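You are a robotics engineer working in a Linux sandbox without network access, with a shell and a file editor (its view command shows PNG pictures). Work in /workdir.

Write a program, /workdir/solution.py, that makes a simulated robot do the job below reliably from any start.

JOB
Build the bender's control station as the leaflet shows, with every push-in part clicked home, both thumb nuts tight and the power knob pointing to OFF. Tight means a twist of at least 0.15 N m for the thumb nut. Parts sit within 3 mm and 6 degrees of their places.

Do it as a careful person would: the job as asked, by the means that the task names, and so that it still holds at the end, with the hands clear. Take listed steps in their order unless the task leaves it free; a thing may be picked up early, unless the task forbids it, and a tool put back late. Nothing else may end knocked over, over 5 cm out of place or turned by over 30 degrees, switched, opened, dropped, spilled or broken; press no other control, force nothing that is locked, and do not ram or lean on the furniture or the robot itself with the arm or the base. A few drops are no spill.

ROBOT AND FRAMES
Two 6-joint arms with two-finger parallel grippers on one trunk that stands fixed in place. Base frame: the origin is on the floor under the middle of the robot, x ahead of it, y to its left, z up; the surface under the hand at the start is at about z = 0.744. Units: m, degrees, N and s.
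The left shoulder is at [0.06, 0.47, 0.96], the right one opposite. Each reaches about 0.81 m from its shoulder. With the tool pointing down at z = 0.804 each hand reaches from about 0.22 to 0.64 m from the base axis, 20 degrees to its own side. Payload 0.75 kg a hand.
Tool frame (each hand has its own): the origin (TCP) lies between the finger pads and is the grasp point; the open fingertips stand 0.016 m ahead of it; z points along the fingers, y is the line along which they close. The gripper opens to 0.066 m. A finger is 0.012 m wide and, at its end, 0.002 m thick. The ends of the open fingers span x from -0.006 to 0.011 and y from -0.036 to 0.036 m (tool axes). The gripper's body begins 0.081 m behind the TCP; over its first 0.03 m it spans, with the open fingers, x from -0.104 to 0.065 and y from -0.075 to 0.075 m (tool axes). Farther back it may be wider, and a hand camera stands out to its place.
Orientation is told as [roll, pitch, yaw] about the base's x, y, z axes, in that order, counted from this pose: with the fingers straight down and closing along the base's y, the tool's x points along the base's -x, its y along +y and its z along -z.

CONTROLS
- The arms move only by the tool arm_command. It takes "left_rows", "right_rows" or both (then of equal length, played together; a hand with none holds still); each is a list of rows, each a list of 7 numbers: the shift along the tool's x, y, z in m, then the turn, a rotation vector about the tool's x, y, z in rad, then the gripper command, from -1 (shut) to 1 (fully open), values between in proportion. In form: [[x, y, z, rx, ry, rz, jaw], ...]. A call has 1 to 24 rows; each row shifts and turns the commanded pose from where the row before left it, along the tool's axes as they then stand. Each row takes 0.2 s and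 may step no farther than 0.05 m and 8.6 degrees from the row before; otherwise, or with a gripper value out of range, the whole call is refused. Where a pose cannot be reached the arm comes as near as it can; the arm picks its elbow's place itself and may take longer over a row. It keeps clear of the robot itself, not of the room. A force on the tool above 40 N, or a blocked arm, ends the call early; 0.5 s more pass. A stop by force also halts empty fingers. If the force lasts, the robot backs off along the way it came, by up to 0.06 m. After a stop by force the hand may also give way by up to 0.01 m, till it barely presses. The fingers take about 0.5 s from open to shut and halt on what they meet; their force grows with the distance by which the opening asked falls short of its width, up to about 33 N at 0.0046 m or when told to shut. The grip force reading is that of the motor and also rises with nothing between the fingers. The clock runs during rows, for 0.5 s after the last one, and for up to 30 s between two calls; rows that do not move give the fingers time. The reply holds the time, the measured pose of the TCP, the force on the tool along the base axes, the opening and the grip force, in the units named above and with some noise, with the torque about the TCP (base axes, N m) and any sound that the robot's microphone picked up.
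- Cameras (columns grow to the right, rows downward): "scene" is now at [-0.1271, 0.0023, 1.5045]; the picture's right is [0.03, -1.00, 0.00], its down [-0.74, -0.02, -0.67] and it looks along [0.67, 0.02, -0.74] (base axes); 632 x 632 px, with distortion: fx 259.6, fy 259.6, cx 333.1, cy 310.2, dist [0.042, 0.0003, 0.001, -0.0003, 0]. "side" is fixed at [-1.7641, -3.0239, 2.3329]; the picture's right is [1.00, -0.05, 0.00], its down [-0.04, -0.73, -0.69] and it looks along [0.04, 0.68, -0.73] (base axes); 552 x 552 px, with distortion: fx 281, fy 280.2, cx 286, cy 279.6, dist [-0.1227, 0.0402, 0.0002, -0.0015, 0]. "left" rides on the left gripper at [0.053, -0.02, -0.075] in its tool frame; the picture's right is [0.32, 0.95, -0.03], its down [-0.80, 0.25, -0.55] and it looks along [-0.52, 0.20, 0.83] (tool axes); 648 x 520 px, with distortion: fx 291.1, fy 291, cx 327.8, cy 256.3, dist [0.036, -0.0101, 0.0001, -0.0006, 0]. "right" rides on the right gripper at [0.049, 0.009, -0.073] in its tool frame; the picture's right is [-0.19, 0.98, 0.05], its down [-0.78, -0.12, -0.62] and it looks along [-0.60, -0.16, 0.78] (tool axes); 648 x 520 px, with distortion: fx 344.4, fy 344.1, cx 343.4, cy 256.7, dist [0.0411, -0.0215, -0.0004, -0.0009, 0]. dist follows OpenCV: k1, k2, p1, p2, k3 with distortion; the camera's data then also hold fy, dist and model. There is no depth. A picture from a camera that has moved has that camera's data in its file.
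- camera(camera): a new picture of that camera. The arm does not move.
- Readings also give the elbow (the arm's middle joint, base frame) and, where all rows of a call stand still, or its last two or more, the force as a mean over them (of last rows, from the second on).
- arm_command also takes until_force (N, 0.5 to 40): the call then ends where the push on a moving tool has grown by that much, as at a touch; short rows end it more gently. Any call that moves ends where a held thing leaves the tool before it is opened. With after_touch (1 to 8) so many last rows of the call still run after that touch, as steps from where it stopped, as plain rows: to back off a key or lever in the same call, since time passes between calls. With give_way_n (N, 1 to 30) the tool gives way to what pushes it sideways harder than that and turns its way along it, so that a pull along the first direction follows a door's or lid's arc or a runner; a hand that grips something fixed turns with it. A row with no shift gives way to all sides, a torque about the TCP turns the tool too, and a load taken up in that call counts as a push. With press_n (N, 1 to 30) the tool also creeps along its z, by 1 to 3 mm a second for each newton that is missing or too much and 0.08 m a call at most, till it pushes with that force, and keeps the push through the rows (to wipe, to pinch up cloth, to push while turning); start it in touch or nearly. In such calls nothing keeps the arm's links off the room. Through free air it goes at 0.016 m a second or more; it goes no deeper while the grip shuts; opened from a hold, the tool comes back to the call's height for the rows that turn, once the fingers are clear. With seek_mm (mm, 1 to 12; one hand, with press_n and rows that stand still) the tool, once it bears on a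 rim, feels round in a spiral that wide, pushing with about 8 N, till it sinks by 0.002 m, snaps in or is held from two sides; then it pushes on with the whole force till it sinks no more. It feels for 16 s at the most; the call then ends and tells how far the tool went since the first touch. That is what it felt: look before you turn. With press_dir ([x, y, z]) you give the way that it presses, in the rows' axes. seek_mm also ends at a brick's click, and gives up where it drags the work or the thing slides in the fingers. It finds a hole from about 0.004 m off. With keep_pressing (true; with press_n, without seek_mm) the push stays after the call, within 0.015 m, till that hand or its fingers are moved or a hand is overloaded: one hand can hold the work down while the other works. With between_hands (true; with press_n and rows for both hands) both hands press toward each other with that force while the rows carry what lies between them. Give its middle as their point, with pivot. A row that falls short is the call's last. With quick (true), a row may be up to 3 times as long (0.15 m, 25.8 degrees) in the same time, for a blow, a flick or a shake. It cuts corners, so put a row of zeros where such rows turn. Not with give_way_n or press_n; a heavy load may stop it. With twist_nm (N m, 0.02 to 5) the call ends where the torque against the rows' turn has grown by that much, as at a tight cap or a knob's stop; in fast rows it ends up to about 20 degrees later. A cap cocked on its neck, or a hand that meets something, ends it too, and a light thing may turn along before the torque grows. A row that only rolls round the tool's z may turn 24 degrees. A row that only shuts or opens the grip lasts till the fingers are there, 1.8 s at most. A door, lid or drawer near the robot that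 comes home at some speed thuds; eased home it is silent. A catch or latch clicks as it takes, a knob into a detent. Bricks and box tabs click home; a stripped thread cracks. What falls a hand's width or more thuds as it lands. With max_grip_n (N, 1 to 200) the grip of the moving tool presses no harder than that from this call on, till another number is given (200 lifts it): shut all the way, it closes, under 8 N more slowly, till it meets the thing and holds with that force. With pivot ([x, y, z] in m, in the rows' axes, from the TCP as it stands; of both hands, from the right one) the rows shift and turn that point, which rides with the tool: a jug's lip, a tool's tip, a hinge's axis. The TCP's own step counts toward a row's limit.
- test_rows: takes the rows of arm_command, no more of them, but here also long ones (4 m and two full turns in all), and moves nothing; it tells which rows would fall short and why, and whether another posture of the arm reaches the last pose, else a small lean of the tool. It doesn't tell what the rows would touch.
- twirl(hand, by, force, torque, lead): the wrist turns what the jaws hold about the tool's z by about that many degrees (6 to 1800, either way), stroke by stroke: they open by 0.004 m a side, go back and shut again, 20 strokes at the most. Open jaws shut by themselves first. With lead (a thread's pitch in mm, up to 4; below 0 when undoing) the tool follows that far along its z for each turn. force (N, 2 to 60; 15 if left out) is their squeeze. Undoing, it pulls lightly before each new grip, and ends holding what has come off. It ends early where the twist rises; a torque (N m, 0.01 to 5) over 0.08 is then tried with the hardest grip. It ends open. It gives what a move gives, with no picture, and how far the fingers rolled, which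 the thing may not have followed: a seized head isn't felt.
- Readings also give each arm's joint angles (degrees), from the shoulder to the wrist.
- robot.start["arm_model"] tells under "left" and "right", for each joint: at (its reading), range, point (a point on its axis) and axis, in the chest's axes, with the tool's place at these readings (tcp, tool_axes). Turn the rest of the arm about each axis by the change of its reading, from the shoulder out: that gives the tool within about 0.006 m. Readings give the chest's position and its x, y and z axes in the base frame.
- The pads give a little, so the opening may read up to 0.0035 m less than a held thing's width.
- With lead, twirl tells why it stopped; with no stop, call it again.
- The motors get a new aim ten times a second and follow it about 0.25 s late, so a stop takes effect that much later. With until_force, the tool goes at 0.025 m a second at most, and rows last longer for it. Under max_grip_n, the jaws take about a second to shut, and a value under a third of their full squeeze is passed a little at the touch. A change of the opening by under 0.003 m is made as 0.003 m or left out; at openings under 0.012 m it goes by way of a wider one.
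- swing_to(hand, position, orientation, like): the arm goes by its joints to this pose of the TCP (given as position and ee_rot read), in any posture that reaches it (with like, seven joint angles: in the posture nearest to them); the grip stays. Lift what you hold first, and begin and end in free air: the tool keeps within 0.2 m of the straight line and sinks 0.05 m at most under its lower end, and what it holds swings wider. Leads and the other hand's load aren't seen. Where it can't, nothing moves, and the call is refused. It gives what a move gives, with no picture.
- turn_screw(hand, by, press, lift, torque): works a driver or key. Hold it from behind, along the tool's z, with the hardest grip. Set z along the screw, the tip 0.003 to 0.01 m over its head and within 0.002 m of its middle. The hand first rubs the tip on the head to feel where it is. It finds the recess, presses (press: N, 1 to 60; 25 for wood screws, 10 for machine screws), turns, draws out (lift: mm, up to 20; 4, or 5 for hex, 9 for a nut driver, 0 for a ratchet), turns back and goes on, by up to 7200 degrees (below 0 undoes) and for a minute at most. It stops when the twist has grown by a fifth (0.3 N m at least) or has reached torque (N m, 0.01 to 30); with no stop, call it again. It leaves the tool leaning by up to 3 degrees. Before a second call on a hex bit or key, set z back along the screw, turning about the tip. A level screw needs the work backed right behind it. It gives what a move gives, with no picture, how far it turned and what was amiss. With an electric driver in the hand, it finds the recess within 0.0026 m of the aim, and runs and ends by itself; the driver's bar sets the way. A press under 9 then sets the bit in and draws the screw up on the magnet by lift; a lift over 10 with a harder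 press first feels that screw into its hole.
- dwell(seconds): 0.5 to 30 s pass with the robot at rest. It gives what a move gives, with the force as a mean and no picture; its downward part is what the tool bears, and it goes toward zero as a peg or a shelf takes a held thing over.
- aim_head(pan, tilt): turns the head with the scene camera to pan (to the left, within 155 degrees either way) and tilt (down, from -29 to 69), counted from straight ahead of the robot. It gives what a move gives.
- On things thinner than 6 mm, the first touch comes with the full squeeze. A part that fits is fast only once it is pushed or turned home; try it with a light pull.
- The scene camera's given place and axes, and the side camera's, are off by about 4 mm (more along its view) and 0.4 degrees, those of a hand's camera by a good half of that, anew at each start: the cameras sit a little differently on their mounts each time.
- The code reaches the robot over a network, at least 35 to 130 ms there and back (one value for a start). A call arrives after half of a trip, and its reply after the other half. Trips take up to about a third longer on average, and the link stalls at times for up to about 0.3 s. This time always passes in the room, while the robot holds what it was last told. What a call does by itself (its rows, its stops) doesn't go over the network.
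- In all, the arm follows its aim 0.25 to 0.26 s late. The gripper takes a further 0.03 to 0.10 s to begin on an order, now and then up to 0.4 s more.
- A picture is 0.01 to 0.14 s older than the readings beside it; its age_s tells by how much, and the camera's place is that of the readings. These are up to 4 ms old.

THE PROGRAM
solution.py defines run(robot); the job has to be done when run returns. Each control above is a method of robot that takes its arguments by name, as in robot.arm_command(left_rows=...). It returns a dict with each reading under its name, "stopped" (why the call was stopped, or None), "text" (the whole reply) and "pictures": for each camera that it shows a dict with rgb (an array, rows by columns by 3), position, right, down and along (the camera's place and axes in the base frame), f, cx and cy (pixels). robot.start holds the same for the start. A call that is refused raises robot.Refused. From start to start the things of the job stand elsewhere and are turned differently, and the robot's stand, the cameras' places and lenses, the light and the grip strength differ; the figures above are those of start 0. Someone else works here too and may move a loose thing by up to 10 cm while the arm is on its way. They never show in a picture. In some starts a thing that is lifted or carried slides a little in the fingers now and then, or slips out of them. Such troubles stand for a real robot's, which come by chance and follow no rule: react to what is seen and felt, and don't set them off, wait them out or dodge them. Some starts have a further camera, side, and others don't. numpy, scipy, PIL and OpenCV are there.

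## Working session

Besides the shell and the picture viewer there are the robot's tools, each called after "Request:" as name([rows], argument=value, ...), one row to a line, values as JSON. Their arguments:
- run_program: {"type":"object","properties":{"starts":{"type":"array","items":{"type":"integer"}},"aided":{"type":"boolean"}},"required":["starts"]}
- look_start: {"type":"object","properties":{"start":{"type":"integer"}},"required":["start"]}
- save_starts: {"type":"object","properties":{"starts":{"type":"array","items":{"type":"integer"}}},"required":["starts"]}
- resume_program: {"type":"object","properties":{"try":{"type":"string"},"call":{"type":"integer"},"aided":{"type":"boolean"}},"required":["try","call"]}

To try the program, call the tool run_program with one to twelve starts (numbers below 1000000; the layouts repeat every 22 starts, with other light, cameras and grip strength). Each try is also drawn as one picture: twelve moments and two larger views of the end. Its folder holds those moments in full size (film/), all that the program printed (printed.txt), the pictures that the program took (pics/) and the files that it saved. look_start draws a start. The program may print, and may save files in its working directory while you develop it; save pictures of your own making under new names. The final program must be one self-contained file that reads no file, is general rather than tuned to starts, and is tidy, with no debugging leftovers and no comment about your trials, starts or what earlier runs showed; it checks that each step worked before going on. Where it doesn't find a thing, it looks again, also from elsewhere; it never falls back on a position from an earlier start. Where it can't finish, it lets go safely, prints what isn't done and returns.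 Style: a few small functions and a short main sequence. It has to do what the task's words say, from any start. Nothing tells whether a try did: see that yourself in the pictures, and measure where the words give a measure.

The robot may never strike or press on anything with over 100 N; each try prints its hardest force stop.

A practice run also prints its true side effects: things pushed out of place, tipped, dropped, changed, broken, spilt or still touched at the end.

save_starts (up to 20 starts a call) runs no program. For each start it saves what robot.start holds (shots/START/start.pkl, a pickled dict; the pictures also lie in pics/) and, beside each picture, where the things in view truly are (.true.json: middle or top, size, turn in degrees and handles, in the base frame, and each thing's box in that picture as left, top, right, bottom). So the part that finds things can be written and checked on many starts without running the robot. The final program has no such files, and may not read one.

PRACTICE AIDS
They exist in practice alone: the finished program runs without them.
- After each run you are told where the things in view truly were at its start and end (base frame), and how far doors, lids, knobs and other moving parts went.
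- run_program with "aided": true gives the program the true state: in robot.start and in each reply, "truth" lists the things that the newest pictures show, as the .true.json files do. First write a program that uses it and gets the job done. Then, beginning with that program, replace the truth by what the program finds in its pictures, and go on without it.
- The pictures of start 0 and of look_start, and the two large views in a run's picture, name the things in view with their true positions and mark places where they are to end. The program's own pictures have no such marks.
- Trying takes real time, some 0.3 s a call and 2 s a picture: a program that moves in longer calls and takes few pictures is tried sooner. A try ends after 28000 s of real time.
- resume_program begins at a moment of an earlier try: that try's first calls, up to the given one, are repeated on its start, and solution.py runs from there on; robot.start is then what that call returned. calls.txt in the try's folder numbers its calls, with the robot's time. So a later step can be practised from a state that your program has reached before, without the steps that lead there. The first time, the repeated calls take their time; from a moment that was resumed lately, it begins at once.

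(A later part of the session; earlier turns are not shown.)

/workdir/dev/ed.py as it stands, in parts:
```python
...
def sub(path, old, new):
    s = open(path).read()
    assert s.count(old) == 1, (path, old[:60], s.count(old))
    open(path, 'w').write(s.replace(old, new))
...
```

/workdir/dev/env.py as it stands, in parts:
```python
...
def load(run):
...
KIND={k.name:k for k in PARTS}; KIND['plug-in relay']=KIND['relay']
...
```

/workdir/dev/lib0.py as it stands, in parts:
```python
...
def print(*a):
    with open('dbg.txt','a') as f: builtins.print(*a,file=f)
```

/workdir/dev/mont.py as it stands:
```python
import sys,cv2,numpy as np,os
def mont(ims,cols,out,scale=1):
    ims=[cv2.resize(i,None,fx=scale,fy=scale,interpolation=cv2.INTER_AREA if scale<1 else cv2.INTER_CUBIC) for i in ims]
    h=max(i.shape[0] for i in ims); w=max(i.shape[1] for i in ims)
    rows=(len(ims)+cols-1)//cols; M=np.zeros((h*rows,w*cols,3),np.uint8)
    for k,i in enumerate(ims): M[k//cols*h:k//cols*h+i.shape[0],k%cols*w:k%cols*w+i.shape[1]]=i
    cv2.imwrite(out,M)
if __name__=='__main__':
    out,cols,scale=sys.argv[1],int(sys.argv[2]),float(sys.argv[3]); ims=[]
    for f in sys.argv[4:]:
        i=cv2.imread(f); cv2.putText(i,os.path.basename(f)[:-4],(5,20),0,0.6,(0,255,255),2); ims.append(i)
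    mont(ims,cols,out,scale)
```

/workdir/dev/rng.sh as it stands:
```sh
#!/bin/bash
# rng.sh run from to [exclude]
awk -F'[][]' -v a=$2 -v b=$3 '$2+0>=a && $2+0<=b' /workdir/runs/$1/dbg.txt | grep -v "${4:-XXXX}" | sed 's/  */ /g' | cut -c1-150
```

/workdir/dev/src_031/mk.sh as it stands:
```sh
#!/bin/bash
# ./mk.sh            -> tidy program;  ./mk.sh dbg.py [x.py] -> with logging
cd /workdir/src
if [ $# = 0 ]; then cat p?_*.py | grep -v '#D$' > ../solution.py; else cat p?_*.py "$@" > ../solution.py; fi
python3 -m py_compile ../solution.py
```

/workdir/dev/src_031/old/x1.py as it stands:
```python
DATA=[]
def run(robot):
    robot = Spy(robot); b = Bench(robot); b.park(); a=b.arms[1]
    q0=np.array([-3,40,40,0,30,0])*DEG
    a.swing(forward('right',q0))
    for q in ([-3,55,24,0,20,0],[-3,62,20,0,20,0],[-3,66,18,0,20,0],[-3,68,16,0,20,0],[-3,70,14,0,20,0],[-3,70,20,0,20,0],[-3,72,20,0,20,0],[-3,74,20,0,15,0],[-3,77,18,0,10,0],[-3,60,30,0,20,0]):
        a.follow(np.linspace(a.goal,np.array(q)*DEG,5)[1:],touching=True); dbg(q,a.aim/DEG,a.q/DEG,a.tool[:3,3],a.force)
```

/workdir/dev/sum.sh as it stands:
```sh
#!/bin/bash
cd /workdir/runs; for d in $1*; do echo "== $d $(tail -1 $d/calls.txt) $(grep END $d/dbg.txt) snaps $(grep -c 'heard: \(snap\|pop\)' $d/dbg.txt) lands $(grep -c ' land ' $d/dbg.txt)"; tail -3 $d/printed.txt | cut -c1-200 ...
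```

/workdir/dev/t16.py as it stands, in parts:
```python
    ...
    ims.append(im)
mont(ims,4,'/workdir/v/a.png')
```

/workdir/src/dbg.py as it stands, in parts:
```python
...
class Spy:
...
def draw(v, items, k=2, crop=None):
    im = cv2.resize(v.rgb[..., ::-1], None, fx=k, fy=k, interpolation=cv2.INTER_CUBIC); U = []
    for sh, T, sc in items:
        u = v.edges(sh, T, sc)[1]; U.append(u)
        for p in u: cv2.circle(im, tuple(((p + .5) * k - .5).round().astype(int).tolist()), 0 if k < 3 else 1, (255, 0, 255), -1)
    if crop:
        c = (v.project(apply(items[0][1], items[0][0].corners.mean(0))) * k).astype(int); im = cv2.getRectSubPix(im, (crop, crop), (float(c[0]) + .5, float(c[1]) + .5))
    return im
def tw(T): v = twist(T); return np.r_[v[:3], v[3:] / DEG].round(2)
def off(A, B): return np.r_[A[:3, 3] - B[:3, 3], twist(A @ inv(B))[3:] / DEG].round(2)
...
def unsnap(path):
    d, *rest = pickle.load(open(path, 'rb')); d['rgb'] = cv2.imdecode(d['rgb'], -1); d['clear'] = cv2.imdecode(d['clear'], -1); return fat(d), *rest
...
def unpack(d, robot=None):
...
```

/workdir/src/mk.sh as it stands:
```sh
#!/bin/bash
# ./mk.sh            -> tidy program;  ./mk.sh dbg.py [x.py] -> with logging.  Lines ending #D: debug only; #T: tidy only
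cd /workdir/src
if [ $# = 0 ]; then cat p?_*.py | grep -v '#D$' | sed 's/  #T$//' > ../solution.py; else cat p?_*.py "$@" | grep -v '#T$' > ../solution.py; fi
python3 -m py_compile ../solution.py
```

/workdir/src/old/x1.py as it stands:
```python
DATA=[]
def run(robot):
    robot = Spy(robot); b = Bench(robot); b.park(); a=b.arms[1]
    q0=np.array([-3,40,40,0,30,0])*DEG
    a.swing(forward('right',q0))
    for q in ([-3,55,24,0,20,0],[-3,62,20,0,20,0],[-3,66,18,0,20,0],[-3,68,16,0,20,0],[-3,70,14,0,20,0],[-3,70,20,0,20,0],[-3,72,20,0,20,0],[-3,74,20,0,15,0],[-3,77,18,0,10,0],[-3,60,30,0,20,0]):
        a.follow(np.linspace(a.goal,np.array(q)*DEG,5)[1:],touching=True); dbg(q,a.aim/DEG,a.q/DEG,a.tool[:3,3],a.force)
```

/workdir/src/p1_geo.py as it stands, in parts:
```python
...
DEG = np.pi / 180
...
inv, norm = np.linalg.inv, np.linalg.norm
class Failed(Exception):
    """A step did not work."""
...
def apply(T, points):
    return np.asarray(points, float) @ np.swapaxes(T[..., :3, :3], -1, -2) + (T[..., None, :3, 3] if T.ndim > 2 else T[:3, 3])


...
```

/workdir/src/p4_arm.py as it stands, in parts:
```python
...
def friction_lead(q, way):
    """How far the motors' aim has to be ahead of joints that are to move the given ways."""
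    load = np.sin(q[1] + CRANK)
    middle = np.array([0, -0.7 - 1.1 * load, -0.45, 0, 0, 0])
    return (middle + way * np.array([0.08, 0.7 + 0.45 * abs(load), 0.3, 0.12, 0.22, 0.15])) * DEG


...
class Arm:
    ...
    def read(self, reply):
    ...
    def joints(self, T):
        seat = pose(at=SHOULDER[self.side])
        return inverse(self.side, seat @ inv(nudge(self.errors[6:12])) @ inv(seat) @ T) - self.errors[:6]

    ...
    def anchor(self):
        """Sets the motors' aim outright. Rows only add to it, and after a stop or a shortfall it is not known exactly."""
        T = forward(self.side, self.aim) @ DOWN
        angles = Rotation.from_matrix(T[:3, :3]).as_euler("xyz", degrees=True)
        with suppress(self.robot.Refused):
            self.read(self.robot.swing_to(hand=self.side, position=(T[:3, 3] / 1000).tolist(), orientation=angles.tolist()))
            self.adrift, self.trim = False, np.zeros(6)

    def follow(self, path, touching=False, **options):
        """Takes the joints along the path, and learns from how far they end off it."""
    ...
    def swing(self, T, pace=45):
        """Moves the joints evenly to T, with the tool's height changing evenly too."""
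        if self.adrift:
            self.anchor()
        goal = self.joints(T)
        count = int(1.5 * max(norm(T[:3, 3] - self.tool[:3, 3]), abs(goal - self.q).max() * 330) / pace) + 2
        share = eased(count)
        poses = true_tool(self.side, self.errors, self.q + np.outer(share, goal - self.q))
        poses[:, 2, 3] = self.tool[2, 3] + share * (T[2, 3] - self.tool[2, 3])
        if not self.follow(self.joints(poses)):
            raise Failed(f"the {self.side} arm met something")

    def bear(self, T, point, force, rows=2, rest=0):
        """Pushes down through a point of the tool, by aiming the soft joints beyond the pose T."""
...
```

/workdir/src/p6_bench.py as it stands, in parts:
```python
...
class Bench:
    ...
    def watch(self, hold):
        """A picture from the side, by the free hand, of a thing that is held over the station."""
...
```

```bash
cd /workdir/dev; cat > trims.py <<'EOF'
import pickle,glob,sys,numpy as np
np.set_printoptions(precision=2,suppress=True,linewidth=200)
for r in sys.argv[1:]:
    print(r)
    for f in sorted(glob.glob(f'/workdir/runs/{r}/c*.pkl'),key=lambda f:int(f.split('/c')[-1][:-4])):
        d=pickle.load(open(f,'rb')); print(d['n'],*[(np.degrees(a['trim'])[:3],a.get('adrift')) for a in d['arms'][1:]])
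EOF
python3 trims.py 038_start81 035_start77 | sed 's/array//;s/  */ /g' | paste - - - ; grep ">>" ../runs/038_start81/dbg.txt | head; grep -c swing ../runs/038_start81/calls.txt; for r in 035_start77 035_start78 035_start84 038_start81 038_start82; do grep " land [0-9]" ../runs/$r/dbg.txt | awk '{printf $3}'; echo; done
```

```text
038_start81	55 (([ 0.12, 0.08, -0.37]), False)	188 (([ 0.19, -0.14, 0.17]), False)
212 (([ 0.19, -0.14, 0.17]), False)	231 (([ 0.19, -0.14, 0.17]), False)	280 (([-0.12, 0.55, -1. ]), False)
286 (([ 0.01, 0.54, -0.9 ]), False)	334 (([-0.13, 0.18, -0.77]), False)	368 (([-0.24, -0.01, -0.68]), False)
403 (([-0.33, 0.29, -1. ]), False)	521 (([ 0.01, 0.65, -0.6 ]), False)	630 (([ 0.2, 1. , -1. ]), False)
649 (([ 0.3, -1. , 1. ]), False)	752 (([ 0.47, 0.81, -1. ]), False)	854 (([ 0.16, 1. , -1. ]), False)
951 (([ 0.57, 1. , -1. ]), False)	1043 (([ 0.35, 1. , -1. ]), False)	035_start77
44 (([-0.17, -0.11, 0.3 ]), None)	199 (([ 0. , -0.04, -0.14]), None)	218 (([-0.11, 0.01, -0.09]), None)
264 (([ 0.02, -0.12, -0.05]), None)	296 (([ 0.07, -0.26, 0.34]), None)	328 (([ 0.04, -0.24, 0.32]), None)
360 (([ 0.04, 0.35, -0.43]), None)	400 (([ 0. , -0.26, 0.32]), None)	434 (([-0.05, -0.12, -0.21]), None)
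466 (([-0.01, -0.14, -0.04]), None)	499 (([-0.16, -0.14, -0.08]), None)	526 (([-0.28, -0.07, -0.23]), None)
580 (([-0.27, -0.03, -0.18]), None)	647 (([-0.27, -0.03, -0.18]), None)	689 (([-0.23, -0.96, 0.44]), None)
724 (([-0.36, -0.68, 0.48]), None)	779 (([-0.18, -0.57, 0.22]), None)	813 (([-0.45, -0.95, 0.44]), None)
845 (([-0.68, -0.96, 0.38]), None)	886 (([-0.38, -0.7 , 0.54]), None)	914 (([-0.31, -0.83, 0.74]), None)
944 (([-0.81, -1.12, 0.84]), None)		
[277]    >> heard: snap
[331]    >> heard: snap
[365]    >> heard: snap
[400]    >> heard: snap
[518]    >> heard: snap
2
424554450315312231
1100025102000531501
354532525450510205154
42432413424444
44143303411340022201
```

```bash
cd /workdir/dev; cat > trims.py <<'EOF'
exec(open('/workdir/dev/env.py').read())
for r in sys.argv[1:]:
    print(r); last=None
    for f in sorted(glob.glob(f'/workdir/runs/{r}/c*.pkl'),key=lambda f:int(f.split('/c')[-1][:-4])):
        d=pickle.load(open(f,'rb')); a=d['arms'][1]
        s=str((a['trim']/DEG).round(1))+str(((a['aim']-a['q']-friction_lead(a['q'],a['way']))/DEG).round(1))+str((a['q']/DEG).round())
        if s!=last: print(d['n'],s)
        last=s
EOF
python3 trims.py 038_start81 038_start82| sed 's/  */ /g'; grep -n swing ../runs/038_start8[12]/calls.txt; cat ../src/x1.py; cat ../runs/037_start79/printed.txt | cut -c1-200 | head -30
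```

```text
038_start81
55 [ 0.1 0.1 -0.4 -0.1 0.2 0.3][ 0.2 -0.1 -0.3 -0.3 0.3 0.3][ 55. 59. 41. -28. 40. -33.]
188 [ 0.2 -0.1 0.2 -0.1 0.2 0.2][ 0.2 -0.2 0.4 -0.1 0.3 0.3][ 1. -24. 124. -2. 79. -2.]
280 [-0.1 0.5 -1. 0. 1. 0.3][-0.1 0.3 -1.1 -0.1 1.1 0.4][ 61. 52. 52. 3. 69. 145.]
286 [ 0. 0.5 -0.9 0.1 0.8 0.2][ 0.1 0.6 -0.8 0.1 0.8 0.3][ 27. 51. 54. -2. 74. -99.]
334 [-0.1 0.2 -0.8 0.1 0.8 -0.1][ 0. 0.1 -0.9 0.1 1. -0.1][ 67. 43. 70. -18. 59. 69.]
368 [-0.2 -0. -0.7 0.1 0.6 -0. ][-0.2 -0.2 -0.6 0.2 0.6 0. ][ 59. 43. 68. -3. 67. 143.]
403 [-0.3 0.3 -1. 0.5 0.7 -0.1][-0.3 0.3 -1.3 0.6 0.9 -0.1][ 57. 38. 77. -3. 61. 142.]
521 [ 0. 0.7 -0.6 0.7 -0.1 0.2][-0. 0.7 -0.7 0.7 -0. 0.3][ 47. 25. 105. 26. 34. -71.]
630 [ 0.2 1. -1. 0.4 1. 1. ][-0.1 2.2 -1.2 0.2 1.5 0.7][ 66. 48. 68. -2. 62. -119.]
649 [ 0.3 -1. 1. 0.1 -1. 1. ][ 0.2 -1.6 2.7 0.1 -1.4 1. ][16. 43. 70. -2. 63. -3.]
752 [ 0.5 0.8 -1. 0.5 1. 1. ][ 0.1 2.1 -1.5 -0. 1.9 1.6][65. 48. 68. -2. 62. 56.]
854 [ 0.2 1. -1. 0.4 1. 1. ][-0.1 2.3 -1.6 0.2 2. 0.9][ 66. 47. 69. -2. 61. -120.]
951 [ 0.6 1. -1. 0.5 1. 1. ][ 0.1 2.6 -2. 0.1 2.6 1.3][66. 47. 69. -2. 61. 57.]
1043 [ 0.3 1. -1. 0.4 1. 1. ][-0.1 3.1 -3.2 -0. 3.8 1.7][ 66. 46. 71. -2. 59. -122.]
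038_start82
46 [-0.1 -0.1 0.3 -0.1 -0.1 0. ][-0.3 -0.2 0.3 -0. 0. -0. ][ 0. -24. 124. 1. 80. -0.]
225 [-0.3 0.3 -0.1 0.2 -0.1 -0.4][-0.5 0.3 0.1 0.3 0.1 -0.5][ -0. -24. 124. 1. 80. -0.]
251 [-0. 0.2 -0. -0.2 -0.1 -0.1][-0. -0. -0. -0.1 -0.1 -0.2][ 40. 25. 105. 1. 51. 41.]
270 [-0.3 0.2 -0. -0. -0.2 -0.5][-0.5 0.2 0.1 0. -0.3 -0.7][ -0. -25. 124. 2. 81. -0.]
317 [-0.1 0.3 -0.5 -0. 0.2 -0.1][-0.1 0.2 -0.7 0. 0.4 -0.1][ 60. 53. 49. 6. 71. 142.]
371 [ 0. 0. 0.3 -0.3 -0.4 0. ][ 0.1 -0.1 0.2 -0.2 -0.3 -0.1][ 69. 42. 74. -23. 56. -106.]
411 [-0.2 0.1 -0.1 0.1 -0. -0.3][-0.1 -0.1 -0.1 0.1 -0.2 -0.2][ 57. 45. 64. 1. 71. 142.]
449 [-0.1 0.4 -0.4 -0.1 -0.2 -0.4][-0.1 0.1 -0.5 -0.2 0. -0.4][ 55. 42. 72. 1. 66. 139.]
499 [-0. -0. 0.5 -0.1 -0.7 -0.2][ 0.1 -0.3 0.6 -0.2 -0.7 -0.2][ 58. 51. 56. -8. 86. 143.]
536 [-0.1 -0.1 0.5 0.3 -0.4 -0.5][-0.2 -0.4 0.4 0.3 -0.4 -0.6][64. 49. 59. 1. 74. 57.]
575 [ 0. -0.2 0.6 0. -0.6 -0.1][ 0.1 -0.4 0.6 0.1 -0.4 -0.2][ 65. 54. 49. -6. 90. -30.]
623 [-0.2 -0.1 0.2 -0. -0.2 -0.3][-0.2 -0.3 -0. -0. 0. -0.3][ 59. 34. 86. 1. 60. -38.]
628 [-0.5 0.1 -0. 0. -0.1 -0.8][-0.9 0.5 -0.2 0.1 0.1 -1.2][ 0. -25. 124. 2. 80. 0.]
729 [-0.3 -0. 0.4 0.3 -0.4 -0.9][-0.2 -0.2 0.5 0.6 -0.6 -1.2][ 63. 11. 117. 1. 33. 0.]
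770 [-0.5 0.3 0.1 0.2 -0.2 -0.8][-0.7 0.6 -0.1 0.1 -0. -0.7][ -0. -25. 125. 2. 80. -1.]
849 [ 0. -0.6 0.5 -0.3 -0.2 -0.1][ 0. -0.7 0.1 -0.3 -0.1 -0.1][ 52. 35. 76. 1. 71. 118.]
919 [ 0. -0.4 0.8 0. -0.2 -0.3][ 0.1 0.1 0.5 0. -0.1 3. ][ 52. 37. 81. 2. 63. -43.]
953 [ 0.1 0. 0.2 -0.1 0.2 0.2][ 0.4 0. 0.3 -0.2 0.2 0.4][ 58. 1. 130. 1. 29. -1.]
983 [ 0.1 -0. 0.3 -0.2 -0. 0.1][ 0.2 0.1 0.4 -0.3 -0.2 0.3][ 58. -1. 132. 1. 29. -0.]
1020 [ 0. -0.2 0.2 -0. -0.2 -0.1][ 0.1 -0.5 0.2 0. -0.2 -0.2][ 70. 51. 45. -6. 81. -114.]
1054 [-0.1 -0. -0.2 -0.2 0.3 -0.2][-0.1 -0.2 -0.4 -0.2 0.4 -0.2][ 65. 44. 57. 1. 79. -151.]
1085 [-0.2 0.1 -0.1 0. 0.3 -0.5][-0.4 0.2 0. 0.3 0.4 -0.8][ 62. -9. 142. 1. 27. 1.]
../runs/038_start81/calls.txt:1:1 0.9 s swing_to
../runs/038_start81/calls.txt:3:3 6.2 s swing_to
../runs/038_start82/calls.txt:1:1 0.8 s swing_to
../runs/038_start82/calls.txt:3:3 6.4 s swing_to
../runs/038_start82/calls.txt:814:814 1598.6 s swing_to
../runs/038_start82/calls.txt:923:923 1796.2 s swing_to
def run(robot):
    robot = Spy(robot); out = []
    for side in 'right', 'left':
        arm = Arm(robot, side); g = HANDED[side]
        for at, spin, lean in ((360, -50 * g, 880), 0.5, 0), ((300, -70 * g, 880), -1, 0.2), ((350, -30 * g, 880), 2, 0.3):
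            T = leaning(at, arm.bearing(at), lean, spin)
            for variant in 0, 1, 2:
                arm.swing(shift(30, -100 * g, 80) @ T @ turn(Z, .3)); arm.swing(shift(z=70) @ T); arm.line(shift(z=22) @ T)
                above, q = arm.joints(shift(z=[12, 0]) @ T); J = jacobian(side, q, (0, 0, 35))[:3]; arc = J @ LIFTER
                if variant: above = q + np.array([.4, -1.3, -.8, .5, 1, .5]) * DEG
                for k in range(6):
                    path = np.linspace(above, q + 4 * LIFTER / arc[2], 6) if variant < 2 else above + np.outer(eased(10), q + 4 * LIFTER / arc[2] - above)
                    arm.follow([above] * (1 + 2 * (variant > 0)) + list(path)); out.append((variant, k, arm.q - arm.goal, arm.trim, J))
                arm.follow(q + np.outer([2.5, 1, -.5, -2, -3.5], LIFTER) / arc[2], touching=True); out.append((variant, 6, arm.q - arm.goal, arm.trim, J))
        arm.swing(leaning(SHOULDER[arm.side] + (225, 0, 50), 0, 0))
    pickle.dump(out, open('out.pkl', 'wb'))
```

```bash
cd /workdir/dev; cat > t17.py <<'EOF'
exec(open('/workdir/dev/env.py').read())
ims=[]
for f in sorted(glob.glob('/workdir/runs/'+sys.argv[1]+'/e*watch.pkl'))[:18]:
    v,k,guess,T,sc=unsnap(f); im=draw(v,[(KIND[k].shape,T,sc)],3,230); cv2.putText(im,f[-14:-10],(2,14),0,.5,(0,255,255),1); ims.append(im)
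mont(ims,6,'/workdir/v/a.png')
EOF
python3 t17.py 038_start82; grep -h "snap" -A1 ../runs/035_*/dbg.txt | grep press | sed 's/[][]/ /g' | awk '{s+=$6;q+=$6*$6;n++} END{print n,s/n,sqrt(q/n-s*s/n/n)}';  grep -h "snap" -A1 ../runs/038_*/dbg.txt | grep press | sed 's/[][]/ /g' | awk '{s+=$6;q+=$6*$6;n++; printf "%s ",$6} END{print n,s/n,sqrt(q/n-s*s/n/n)}'
```

```text
96 0.447708 0.805535
0.12 1.25 2.88 2.13 2.13 0.91 0.88 1.49 0.58 0.93 0.54 0.62 0.77 0.02 0.43 0.48 0.46 0.61 0.48 19 0.932105 0.724028
```

View /workdir/v/a.png

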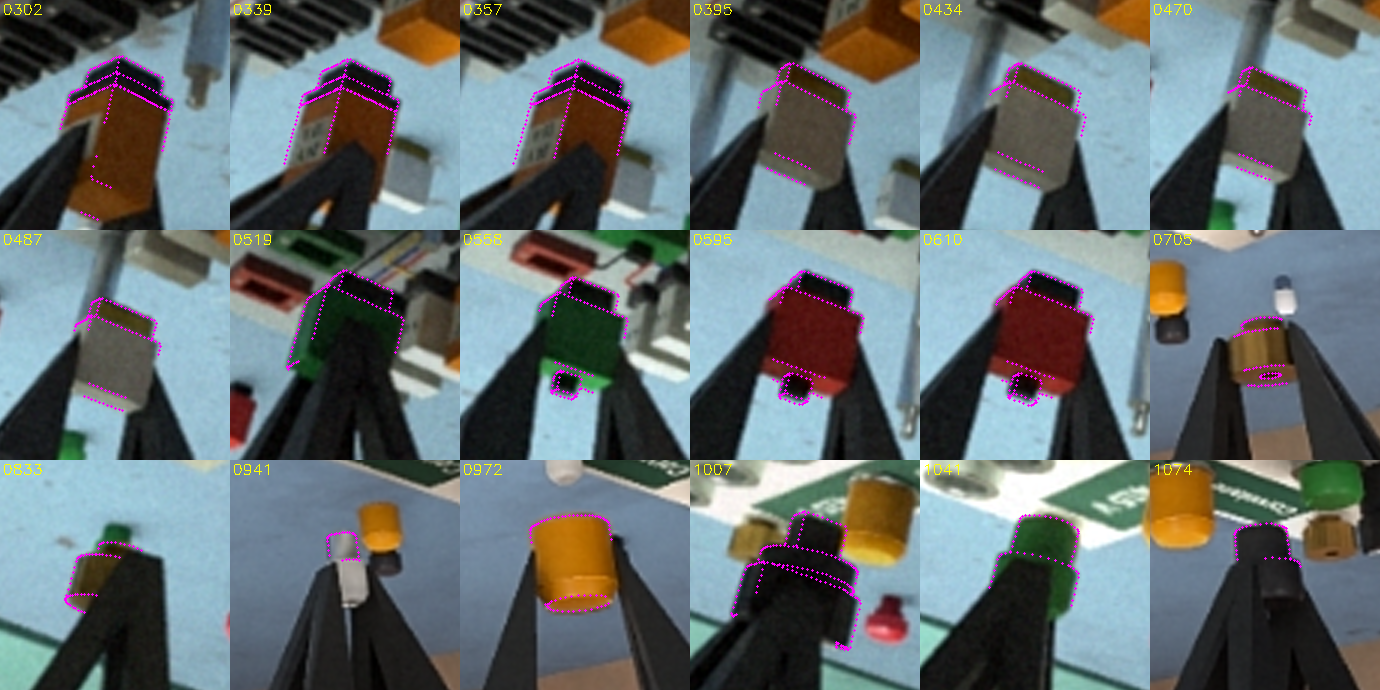

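```bash
cd /workdir/dev; cat > e.py <<'EOF'
from ed import *
sub('p4_arm.py', '''        """Sets the motors' aim outright. Rows only add to it, and after a stop or a shortfall it is not known exactly."""
''', '''        """Sets the motors' aim outright. Rows only add to it: small errors pile up, and after a stop it is not known."""
        was = self.tool  #D
''')
sub('p4_arm.py', '''            self.adrift, self.trim = False, np.zeros(6)
''', '''            self.adrift = False
            print(Spy.n, self.side, *off(self.tool, was), *(self.trim / DEG).round(2), file=open('anchor.txt', 'a'))  #D
''')
sub('p4_arm.py', '''        if not self.follow(self.joints(poses)):
            raise Failed(f"the {self.side} arm met something")
''', '''        if not self.follow(self.joints(poses)):
            raise Failed(f"the {self.side} arm met something")
        self.anchor()
''')
EOF
python3 e.py; cd ../src; ./mk.sh dbg.py
```

```text
(no output)
```

Request:
run_program(starts=[81,83,86,87,92,94,96,50])

```text
start 81: the program ran to its end; ended at 2308 s after 1273 calls; force stops 0; side effects: none; picture: runs/039_start81/film.png
truly, at the start (base frame, m): control station base middle [0.479, -0.065, 0.773], turned -96.0 degrees; control station cover middle [0.629, 0.202, 0.772], turned -77.0 degrees; plug-in relay middle [0.566, -0.224, 0.758], turned -57.0 degrees; plug-in relay middle [0.497, -0.309, 0.758], turned -18.0 degrees; fuse carrier middle [0.485, -0.221, 0.753], turned -136.0 degrees; fuse carrier middle [0.42, -0.203, 0.753], turned -93.0 degrees; fuse carrier middle [0.274, -0.252, 0.753], turned 107.0 degrees; green contact block middle [0.559, -0.343, 0.756], turned -76.0 degrees; green contact block middle [0.462, -0.263, 0.756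], turned 77.0 degrees; red contact block middle [0.35, -0.26, 0.756], turned -89.0 degrees; green button cap middle [0.447, -0.375, 0.748], turned -142.0 degrees; black button cap middle [0.501, 0.269, 0.748], turned -108.0 degrees; stop button cap middle [0.643, -0.323, 0.753], turned -119.0 degrees; power knob middle [0.617, -0.377, 0.752], turned -124.0 degrees; pilot bulb middle [0.361, 0.216, 0.747], turned -105.0 degrees; lamp lens middle [0.338, -0.336, 0.749], turned -107.0 degrees
truly, at the end (base frame, m): control station base middle [0.306, 0.0, 0.773], turned -86.0 degrees; control station cover middle [0.306, -0.001, 0.778], turned -86.0 degrees; green button cap middle [0.283, 0.02, 0.813], turned -153.0 degrees; black button cap middle [0.286, -0.025, 0.813], turned -119.0 degrees; stop button cap middle [0.289, -0.069, 0.818], turned -14.0 degrees; power knob middle [0.281, 0.064, 0.817], turned -86.0 degrees; lamp lens middle [0.34, 0.002, 0.817], turned -163.0 degrees; thumb nut middle [0.344, -0.096, 0.81], turned 168.0 degrees; thumb nut middle [0.33, 0.1, 0.81], turned 102.0 degrees
The control station is built.

start 83: the program ran to its end; ended at 2261 s after 1314 calls; force stops 0; side effects: none; picture: runs/039_start83/film.png
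truly, at the start (base frame, m): control station base middle [0.48, 0.094, 0.779], turned -85.0 degrees; control station cover middle [0.59, 0.438, 0.777], turned -72.0 degrees; plug-in relay middle [0.524, -0.23, 0.763], turned -5.0 degrees; plug-in relay middle [0.628, -0.16, 0.763], turned -89.0 degrees; fuse carrier middle [0.348, -0.312, 0.758], turned -30.0 degrees; fuse carrier middle [0.445, 0.486, 0.758], turned 105.0 degrees; fuse carrier middle [0.509, -0.093, 0.758], turned 131.0 degrees; green contact block middle [0.357, -0.004, 0.761], turned -100.0 degrees; green contact block middle [0.385, -0.129, 0.761], turned -93.0 degrees; red contact block middle [0.6, -0.205, 0.761], turned -46.0 degrees; green button cap middle [0.45, 0.323, 0.753], turned -60.0 degrees; black button cap middle [0.586, -0.068, 0.753], turned -60.0 degrees; stop button cap middle [0.515, -0.303, 0.758], turned -87.0 degrees; power knob middle [0.639, -0.264, 0.757], turned -108.0 degrees; pilot bulb middle [0.545, -0.18, 0.752], turned -132.0 degrees; lamp lens middle [0.476, -0.224, 0.753], turned -72.0 degrees
truly, at the end (base frame, m): control station base middle [0.32, 0.003, 0.779], turned -84.0 degrees; control station cover middle [0.32, 0.003, 0.783], turned -84.0 degrees; green button cap middle [0.295, 0.023, 0.82], turned 126.0 degrees; black button cap middle [0.3, -0.023, 0.82], turned -25.0 degrees; stop button cap middle [0.305, -0.068, 0.825], turned 25.0 degrees; power knob middle [0.292, 0.069, 0.824], turned -83.0 degrees; lamp lens middle [0.355, 0.007, 0.824], turned 10.0 degrees; thumb nut middle [0.341, 0.108, 0.817], turned -18.0 degrees; thumb nut middle [0.363, -0.095, 0.817], turned 86.0 degrees
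The control station is built.

start 86: the program ran to its end; ended at 2178 s after 1258 calls; force stops 0; side effects: none; picture: runs/039_start86/film.png
truly, at the start (base frame, m): control station base middle [0.476, -0.05, 0.776], turned -64.0 degrees; control station cover middle [0.618, 0.311, 0.774], turned -87.0 degrees; plug-in relay middle [0.374, -0.348, 0.759], turned 0.0 degrees; plug-in relay middle [0.564, -0.362, 0.759], turned 15.0 degrees; fuse carrier middle [0.493, 0.304, 0.753], turned -110.0 degrees; fuse carrier middle [0.719, -0.388, 0.753], turned -168.0 degrees; fuse carrier middle [0.507, -0.276, 0.753], turned -89.0 degrees; green contact block middle [0.45, -0.235, 0.757], turned -85.0 degrees; green contact block middle [0.636, -0.365, 0.757], turned 144.0 degrees; red contact block middle [0.443, -0.328, 0.757], turned -78.0 degrees; green button cap middle [0.453, -0.42, 0.748], turned -83.0 degrees; black button cap middle [0.602, -0.28, 0.748], turned -61.0 degrees; stop button cap middle [0.722, -0.282, 0.753], turned -82.0 degrees; power knob middle [0.636, -0.141, 0.752], turned -93.0 degrees; pilot bulb middle [0.584, -0.239, 0.747], turned -80.0 degrees; lamp lens middle [0.345, 0.351, 0.749], turned -91.0 degrees
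truly, at the end (base frame, m): control station base middle [0.3, -0.04, 0.776], turned -86.0 degrees; control station cover middle [0.3, -0.04, 0.78], turned -86.0 degrees; green button cap middle [0.275, -0.018, 0.819], turned 134.0 degrees; black button cap middle [0.278, -0.065, 0.819], turned -146.0 degrees; stop button cap middle [0.281, -0.113, 0.824], turned 118.0 degrees; power knob middle [0.273, 0.031, 0.823], turned -85.0 degrees; lamp lens middle [0.336, -0.037, 0.823], turned 24.0 degrees; thumb nut middle [0.341, -0.144, 0.815], turned -103.0 degrees; thumb nut middle [0.327, 0.069, 0.815], turned 169.0 degrees
The control station is built.

start 87: the program ran to its end; ended at 2483 s after 1420 calls; force stops 0; side effects: none; picture: runs/039_start87/film.png
truly, at the start (base frame, m): control station base middle [0.501, 0.07, 0.767], turned -75.0 degrees; control station cover middle [0.546, 0.424, 0.766], turned -87.0 degrees; plug-in relay middle [0.542, -0.13, 0.752], turned -154.0 degrees; plug-in relay middle [0.535, -0.363, 0.752], turned 29.0 degrees; fuse carrier middle [0.38, -0.278, 0.747], turned -57.0 degrees; fuse carrier middle [0.38, -0.027, 0.747], turned -89.0 degrees; fuse carrier middle [0.548, -0.171, 0.747], turned -86.0 degrees; green contact block middle [0.405, 0.47, 0.749], turned 84.0 degrees; green contact block middle [0.602, -0.16, 0.749], turned 128.0 degrees; red contact block middle [0.417, -0.111, 0.749], turned -52.0 degrees; green button cap middle [0.402, -0.182, 0.742], turned -72.0 degrees; black button cap middle [0.577, -0.272, 0.742], turned -78.0 degrees; stop button cap middle [0.579, -0.086, 0.747], turned -35.0 degrees; power knob middle [0.637, -0.233, 0.746], turned -111.0 degrees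; pilot bulb middle [0.249, 0.353, 0.741], turned -103.0 degrees; lamp lens middle [0.546, -0.21, 0.743], turned -90.0 degrees
truly, at the end (base frame, m): control station base middle [0.31, 0.004, 0.767], turned -84.0 degrees; control station cover middle [0.31, 0.004, 0.771], turned -84.0 degrees; green button cap middle [0.287, 0.023, 0.806], turned -36.0 degrees; black button cap middle [0.291, -0.021, 0.806], turned 108.0 degrees; stop button cap middle [0.296, -0.064, 0.811], turned 137.0 degrees; power knob middle [0.283, 0.067, 0.81], turned -83.0 degrees; lamp lens middle [0.343, 0.007, 0.81], turned -82.0 degrees; thumb nut middle [0.331, 0.104, 0.803], turned 81.0 degrees; thumb nut middle [0.352, -0.09, 0.803], turned -179.0 degrees
The control station is built.

start 92: the program ran to its end; ended at 2283 s after 1273 calls; force stops 0; side effects: none; picture: runs/039_start92/film.png
truly, at the start (base frame, m): control station base middle [0.472, 0.18, 0.785], turned -69.0 degrees; control station cover middle [0.583, 0.371, 0.784], turned -83.0 degrees; plug-in relay middle [0.673, 0.154, 0.769], turned -97.0 degrees; plug-in relay middle [0.636, 0.01, 0.769], turned -80.0 degrees; fuse carrier middle [0.539, -0.038, 0.763], turned -98.0 degrees; fuse carrier middle [0.382, 0.313, 0.763], turned 66.0 degrees; fuse carrier middle [0.45, 0.516, 0.763], turned 146.0 degrees; green contact block middle [0.389, -0.106, 0.766], turned -57.0 degrees; green contact block middle [0.477, -0.099, 0.766], turned -72.0 degrees; red contact block middle [0.391, -0.012, 0.766], turned -95.0 degrees; green button cap middle [0.493, -0.138, 0.758], turned -30.0 degrees; black button cap middle [0.714, -0.189, 0.758], turned -85.0 degrees; stop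 button cap middle [0.459, -0.215, 0.763], turned -98.0 degrees; power knob middle [0.593, -0.115, 0.762], turned -56.0 degrees; pilot bulb middle [0.667, -0.067, 0.758], turned -64.0 degrees; lamp lens middle [0.624, -0.066, 0.759], turned -89.0 degrees
truly, at the end (base frame, m): control station base middle [0.332, 0.013, 0.785], turned -73.0 degrees; control station cover middle [0.332, 0.013, 0.79], turned -73.0 degrees; green button cap middle [0.493, -0.138, 0.758], turned -30.0 degrees; black button cap middle [0.566, -0.255, 0.758], turned -39.0 degrees; stop button cap middle [0.459, -0.215, 0.763], turned -98.0 degrees; power knob middle [0.512, -0.024, 0.762], turned -30.0 degrees; pilot bulb middle [0.717, -0.088, 0.758], turned -72.0 degrees; lamp lens middle [0.523, -0.197, 0.759], turned -61.0 degrees; thumb nut middle [0.332, 0.122, 0.823], turned 121.0 degrees; thumb nut middle [0.394, -0.076, 0.823], turned 10.0 degrees
Stopped, as the pilot bulb cannot be reached. Not done: pilot bulb, lamp lens, power knob, green button cap, black button cap, stop button cap

start 94: the program ran to its end; ended at 2333 s after 1331 calls; force stops 0; side effects: none; picture: runs/039_start94/film.png
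truly, at the start (base frame, m): control station base middle [0.455, -0.076, 0.785], turned -108.0 degrees; control station cover middle [0.666, 0.202, 0.784], turned -97.0 degrees; plug-in relay middle [0.619, -0.266, 0.771], turned -136.0 degrees; plug-in relay middle [0.428, -0.289, 0.771], turned 130.0 degrees; fuse carrier middle [0.497, 0.289, 0.765], turned -46.0 degrees; fuse carrier middle [0.494, -0.3, 0.765], turned -122.0 degrees; fuse carrier middle [0.366, -0.267, 0.765], turned 122.0 degrees; green contact block middle [0.481, -0.343, 0.768], turned 78.0 degrees; green contact block middle [0.616, -0.36, 0.768], turned 140.0 degrees; red contact block middle [0.563, -0.225, 0.768], turned -81.0 degrees; green button cap middle [0.255, -0.426, 0.761], turned -77.0 degrees; black button cap middle [0.543, -0.474, 0.761], turned -78.0 degrees; stop button cap middle [0.622, -0.416, 0.765], turned -69.0 degrees; power knob middle [0.525, -0.392, 0.764], turned -107.0 degrees; pilot bulb middle [0.418, 0.114, 0.76], turned -88.0 degrees; lamp lens middle [0.514, -0.26, 0.761], turned -66.0 degrees
truly, at the end (base frame, m): control station base middle [0.314, -0.04, 0.785], turned -91.0 degrees; control station cover middle [0.314, -0.041, 0.79], turned -91.0 degrees; green button cap middle [0.255, -0.426, 0.761], turned -77.0 degrees; black button cap middle [0.543, -0.474, 0.761], turned -78.0 degrees; stop button cap middle [0.622, -0.416, 0.765], turned -69.0 degrees; power knob middle [0.295, 0.025, 0.828], turned -91.0 degrees; lamp lens middle [0.347, -0.041, 0.828], turned -72.0 degrees; thumb nut middle [0.344, -0.137, 0.821], turned 67.0 degrees; thumb nut middle [0.346, 0.056, 0.821], turned -62.0 degrees
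Stopped, as the green button cap is not where it was. Not done: green button cap, black button cap, stop button cap

start 96: the program ran to its end; ended at 2491 s after 1382 calls; force stops 0; side effects: none; picture: runs/039_start96/film.png
truly, at the start (base frame, m): control station base middle [0.422, 0.071, 0.77], turned -107.0 degrees; control station cover middle [0.568, 0.329, 0.769], turned -79.0 degrees; plug-in relay middle [0.665, -0.159, 0.756], turned -87.0 degrees; plug-in relay middle [0.532, -0.164, 0.756], turned -151.0 degrees; fuse carrier middle [0.579, -0.077, 0.75], turned -100.0 degrees; fuse carrier middle [0.361, -0.143, 0.75], turned 105.0 degrees; fuse carrier middle [0.599, -0.14, 0.75], turned -36.0 degrees; green contact block middle [0.378, -0.077, 0.753], turned -110.0 degrees; green contact block middle [0.356, 0.426, 0.753], turned -85.0 degrees; red contact block middle [0.515, -0.277, 0.753], turned 145.0 degrees; green button cap middle [0.674, -0.316, 0.746], turned -102.0 degrees; black button cap middle [0.438, -0.298, 0.746], turned -103.0 degrees; stop button cap middle [0.672, -0.208, 0.75], turned -63.0 degrees; power knob middle [0.612, -0.207, 0.749], turned -99.0 degrees; pilot bulb middle [0.395, 0.351, 0.745], turned -82.0 degrees; lamp lens middle [0.382, -0.198, 0.746], turned -96.0 degrees
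truly, at the end (base frame, m): control station base middle [0.306, 0.002, 0.77], turned -88.0 degrees; control station cover middle [0.307, 0.002, 0.775], turned -88.0 degrees; green button cap middle [0.284, 0.023, 0.81], turned 79.0 degrees; black button cap middle [0.286, -0.021, 0.81], turned -130.0 degrees; stop button cap middle [0.287, -0.065, 0.815], turned -163.0 degrees; power knob middle [0.284, 0.067, 0.814], turned -88.0 degrees; lamp lens middle [0.34, 0.003, 0.814], turned 99.0 degrees; thumb nut middle [0.334, 0.1, 0.807], turned -102.0 degrees; thumb nut middle [0.341, -0.095, 0.807], turned -81.0 degrees
The control station is built.

start 50: the program ran to its end; ended at 2072 s after 1190 calls; force stops 0; side effects: none; picture: runs/039_start50/film.png
truly, at the start (base frame, m): control station base middle [0.455, -0.076, 0.785], turned -108.0 degrees; control station cover middle [0.666, 0.202, 0.784], turned -97.0 degrees; plug-in relay middle [0.619, -0.266, 0.771], turned -136.0 degrees; plug-in relay middle [0.428, -0.289, 0.771], turned 130.0 degrees; fuse carrier middle [0.497, 0.289, 0.765], turned -46.0 degrees; fuse carrier middle [0.494, -0.3, 0.765], turned -122.0 degrees; fuse carrier middle [0.366, -0.267, 0.765], turned 122.0 degrees; green contact block middle [0.481, -0.343, 0.768], turned 78.0 degrees; green contact block middle [0.616, -0.36, 0.768], turned 140.0 degrees; red contact block middle [0.563, -0.225, 0.768], turned -81.0 degrees; green button cap middle [0.255, -0.426, 0.761], turned -77.0 degrees; black button cap middle [0.543, -0.474, 0.761], turned -78.0 degrees; stop button cap middle [0.622, -0.416, 0.765], turned -69.0 degrees; power knob middle [0.525, -0.392, 0.764], turned -107.0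 degrees; pilot bulb middle [0.418, 0.114, 0.76], turned -88.0 degrees; lamp lens middle [0.514, -0.26, 0.761], turned -66.0 degrees
truly, at the end (base frame, m): control station base middle [0.314, -0.033, 0.785], turned -91.0 degrees; control station cover middle [0.315, -0.034, 0.79], turned -91.0 degrees; plug-in relay middle [0.345, -0.017, 0.782], turned -91.0 degrees; plug-in relay middle [0.346, 0.024, 0.781], turned -91.0 degrees; green button cap middle [0.294, -0.012, 0.824], turned -62.0 degrees; black button cap middle [0.293, -0.055, 0.824], turned -48.0 degrees; stop button cap middle [0.292, -0.099, 0.829], turned -83.0 degrees; power knob middle [0.297, 0.032, 0.828], turned -91.0 degrees; lamp lens middle [0.348, -0.035, 0.828], turned -52.0 degrees; thumb nut middle [0.343, -0.131, 0.821], turned -169.0 degrees; thumb nut middle [0.348, 0.062, 0.821], turned -68.0 degrees
The control station is built.
```

```bash
cd /workdir/dev; ./sum.sh 039 8 | grep -v "is built" | cut -c1-120| sed 's/  */ /g'; python3 - <<'EOF'
import numpy as np,glob
np.set_printoptions(precision=2,suppress=True)
for f in sorted(glob.glob('/workdir/runs/039*/anchor.txt')):
    A=np.array([[float(x) for x in l.split()[2:]] for l in open(f)]); d=np.linalg.norm(A[:,:3],axis=1)
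    print(f[-13:-11],len(A),np.percentile(d,[50,90,100]),np.percentile(np.linalg.norm(A[:,3:6],axis=1),[50,90,100]),A[:,6:].std(0))
EOF
```

```text
== 039_start50 1190 2071.8 s swing_to [1188] END cpu 241 MB 315 snaps 14 lands 17
== 039_start81 1273 2307.6 s swing_to [1271] END cpu 206 MB 330 snaps 14 lands 18
[731] held cover 0.53 0.74 SLID [-1.99 0.09 -0.33] [-2.53 0.13 0.28 -0.15 -0.59 -0.29] 27.3
[1241] held stop button cap 0.70 0.91 SLID [ 0.69 0.23 -0.04] [ 1.19 0.28 -0.92 0.03 -0.02 0.08] 32.8
== 039_start83 1312 2261.4 s swing_to [1310] END cpu 315 MB 339 snaps 14 lands 17
[132] >> right hand out of reach, approached as far as the arm can: row 15 (row 15: the arm would meet the robot's bo
[411] held relay 0.32 0.71 SLID [ 0.3 -0.19 -0.37] [ 2.07 -0.07 -1.02 0.19 -0.03 -0.25] 21.4
[457] held relay 0.59 0.81 SLID [ 0.05 -0.12 0.37] [ 0.77 -0.03 -1.41 0.02 -0.03 0.37] 26.4
[711] TROUBLE the cover is not where it was
== 039_start86 1258 2177.9 s swing_to [1256] END cpu 199 MB 313 snaps 14 lands 19
== 039_start87 1420 2482.8 s swing_to [1418] END cpu 305 MB 370 snaps 14 lands 21
[1147] TROUBLE the cover has moved
== 039_start92 1273 2283.4 s swing_to [1271] END cpu 326 MB 350 snaps 8 lands 16
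Stopped, as the pilot bulb cannot be reached. Not done: pilot bulb, lamp lens, power knob, green button cap, black butto
[693] held fuse carrier 0.37 0.90 SLID [-0.16 -0.01 -0.14] [ 1.17 0.01 0.44 0.01 0.24 -0.09] 27.8
[808] held red contact block 0.62 0.80 SLID [ 0.86 0.15 -0.57] [ 0.36 0.01 1.12 -0.14 -0.16 -0.29] 27.8
[1142] TROUBLE the pilot bulb is not where it was
[1261] TROUBLE the pilot bulb cannot be reached
[1261] TROUBLE the pilot bulb cannot be reached
[1261] TROUBLE the pilot bulb cannot be reached
[1261] TROUBLE the pilot bulb cannot be reached
[1261] TROUBLE the pilot bulb cannot be reached
== 039_start94 1331 2332.7 s swing_to [1329] END cpu 214 MB 313 snaps 11 lands 16
Stopped, as the green button cap is not where it was. Not done: green button cap, black button cap, stop button cap
[350] held relay 0.50 0.72 SLID [ 0.91 0.44 -1.22] [-0.21 0.03 3.92 -0.27 0.06 0.07] 20.2
[1137] >> right hand out of reach, approached as far as the arm can: row 2 (row 2: the arm would meet the robot's bod
[1138] >> right hand out of reach, approached as far as the arm can: row 1 (row 1: the arm would meet the robot's bod
[1139] >> right hand out of reach, approached as far as the arm can: row 1 (row 1: the arm would meet the robot's bod
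[1144] TROUBLE the green button cap is not where it was
[1171] >> right hand out of reach, approached as far as the arm can: row 2 (row 2: the arm would meet the robot's bod
[1172] >> right hand out of reach, approached as far as the arm can: row 1 (row 1: the arm would meet the robot's bod
[1173] >> right hand out of reach, approached as far as the arm can: row 1 (row 1: the arm would meet the robot's bod
== 039_start96 1382 2491.3 s swing_to [1380] END cpu 300 MB 330 snaps 14 lands 21
[459] held relay 0.49 0.89 SLID [-0.27 -0.09 0.01] [ 0.5 0.13 -1.8 0.04 0.01 0.12] 25.1
50 191 [0.54 1.43 5.14] [0.1  0.26 0.72] [0.1  0.15 0.2  0.09 0.14 0.15]
81 205 [0.49 1.41 3.55] [0.1  0.24 0.94] [0.09 0.14 0.18 0.13 0.15 0.18]
83 211 [0.45 1.42 3.37] [0.1  0.24 2.09] [0.09 0.15 0.2  0.11 0.16 0.18]
86 198 [0.71 1.83 5.21] [0.1  0.34 0.71] [0.12 0.18 0.23 0.11 0.15 0.19]
87 229 [0.58 1.99 8.9 ] [0.1  0.29 0.78] [0.11 0.19 0.29 0.11 0.2  0.17]
92 214 [ 0.74  2.07 10.74] [0.1  0.31 1.2 ] [0.11 0.19 0.23 0.11 0.17 0.17]
94 227 [ 0.45  1.5  23.97] [0.1  0.3  1.68] [0.13 0.22 0.24 0.12 0.22 0.2 ]
96 216 [0.73 1.93 5.79] [0.1  0.29 0.9 ] [0.12 0.18 0.22 0.1  0.17 0.19]
```

```bash
cd /workdir/dev; ./rng.sh 039_start94 1125 1145 | cut -c1-200; grep ">> right hand out" ../runs/039_start94/dbg.txt | head -3; grep "LIFT green button" ../runs/039_start50/dbg.txt;  grep -h "hand out" ../runs/03[59]_start{75,83}/dbg.txt 2>/dev/null| head; ./rng.sh 039_start92 1110 1262 "held\|grip\|====\|put\|check [^p]"| head -20; cat > t18.py <<'EOF'
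exec(open('/workdir/dev/env.py').read())
b=unpack(pickle.load(open('/workdir/runs/039_start92/c1261.pkl','rb')))
k=[t for t in b.loose if 'bulb' in t.kind.name][0]; print(k.middle, tw(b.leaflet.pose), b.leaflet.scale, apply(inv(b.leaflet.pose),k.middle))
EOF
python3 t18.py; ls ../runs/039_start92/ | grep -v "^[cde][0-9]"; ls ../runs/039_start92/pics | tail -30 | tr '\n' ' '
```

```text
[1125] >> heard: snap
[1125] press 20 [-0.27 -0.57 0.81] [ 2.92 4.74 20.15]
[1128] ===== fit green button cap (-22.5, -22, 59.3) cpu 203
[1128] LIFT green button cap [ 256. -425. 761.] right lean 0 [ 12. 4. 153. 3. 23. -156.]
[1135] check green button cap 0.75 [ 1.05 -0.09 0. 0. -0. 2.16]
[1137] >> right hand out of reach, approached as far as the arm can: row 2 (row 2: the arm would meet the robot's body; short by 0.004 m and 0.0 degre
[1138] >> right hand out of reach, approached as far as the arm can: row 1 (row 1: the arm would meet the robot's body; short by 0.006 m and 0.0 degre
[1139] >> right hand out of reach, approached as far as the arm can: row 1 (row 1: the arm would meet the robot's body; short by 0.005 m and 0.0 degre
[1143] grip [ -1.35 -0.22 -28.15 -0.08 -0.11 -0.17] [0.2 1. 2.5]
[1144] gripped 0.0 of 21.6 [ -1.56 0.14 -27.65 -0.18 -0.21 -0.17] N 23.1
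[1144] TROUBLE the green button cap is not where it was
[1144] ===== fit green button cap (-22.5, -22, 59.3) cpu 204
[1137]    >> right hand out of reach, approached as far as the arm can: row 2 (row 2: the arm would meet the robot's body; short by 0.004 m and 0.0 degrees)
[1138]    >> right hand out of reach, approached as far as the arm can: row 1 (row 1: the arm would meet the robot's body; short by 0.006 m and 0.0 degrees)
[1139]    >> right hand out of reach, approached as far as the arm can: row 1 (row 1: the arm would meet the robot's body; short by 0.005 m and 0.0 degrees)
[1069] LIFT green button cap [ 257. -425.  761.] right lean 7 [ 11.   9. 146.   2.  33.  -6.]
[349]    >> right hand out of reach, approached as far as the arm can: row 2 (row 2: the arm would meet the robot's body; short by 0.005 m and 0.0 degrees)
[352]    >> right hand out of reach, approached as far as the arm can: row 2 (row 2: the arm would meet the robot's body; short by 0.013 m and 0.0 degrees)
[132]    >> right hand out of reach, approached as far as the arm can: row 15 (row 15: the arm would meet the robot's body; short by 0.004 m and 2.0 degrees)
[1112] stroke [-0.35 -1.01 21.82] [ 0. -0.9 21.32] 134 0.07 [-2.2 -4.1 -0.1] 24.4 24.3
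[1117] stroke [-0.42 -2.04 21.88] [ 0.8 -0.33 21.82] 135 0.04 [-0.9 -0.1 1. ] 24.4 24.4
[1122] stroke [ 0.39 -0.82 21.98] [ 0.69 -0.6 21.95] 135 0.05 [-0.5 0.4 0.2] 24.3 24.3
[1127] >> stopped in row 13 (right hand): the torque grew by the amount asked; the commanded pose is now the measured one
[1127] stroke [ 0.34 -0.9 21.9 ] [ 0.55 -0.64 21.67] 25 -0.29 [-0.3 -0.8 -0.3] 24.4 24.7
[1132] wrench -61.5 0.39 [ 0.2 -2.4 -0.2] 24.2
[1133] wrench -59.6 0.43 [-0.7 -3.3 0.2] 24.3
[1136] LIFT pilot bulb [662. -66. 758.] right lean 53 [ 40. 68. 47. -56. 23. 67.]
[1142] check pilot bulb 0.07 [40.79 13.27 0. -0. -0. 0.04]
[1142] TROUBLE the pilot bulb is not where it was
[1169] search 8 views ['pilot bulb']
[1169] cand 0.66 pilot bulb [712. -86. 758.] tilt 0 4 True
[1169] LIFT lamp lens [620. -65. 760.] right lean 30 [ 35. 67. 40. 5. 43. 165.]
[1200] LIFT black button cap [ 710. -188. 759.] right lean 38 [ 27. 66. 44. -15. 32. -160.]
[1232] LIFT power knob [ 588. -114. 763.] right lean 22 [35. 55. 57. -4. 44. 3.]
[1237] check power knob 0.81 [-0.31 0.12 -0. 0. 0. 0.01]
[1260] check power knob 0.80 [ 1.77 2.1 -0. 0. 0. 0.16]
[1261] TROUBLE the pilot bulb cannot be reached
[1261] TROUBLE the pilot bulb cannot be reached
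[1261] TROUBLE the pilot bulb cannot be reached
[712.49 -85.87 758.26] [753.12 149.21 744.     0.    -0.   -71.18] 0.9500000000000001 [ 209.39 -114.3    14.26]
anchor.txt
calls.txt
dbg.txt
end.jpg
film
film.png
pics
printed.txt
search1169.pkl
search286.pkl
solution.py
905_left.json 905_left.png 910_left.json 910_left.png 919_left.json 919_left.png 925_left.json 925_left.png 932_left.json 932_left.png 935_left.json 935_left.png 938_left.json 938_left.png 943_right.json 943_right.png 946_right.json 946_right.png 949_right.json 949_right.png 955_left.json 955_left.png 963_left.json 963_left.png 969_left.json 969_left.png 972_right.json 972_right.png 999_left.json 999_left.png 
```

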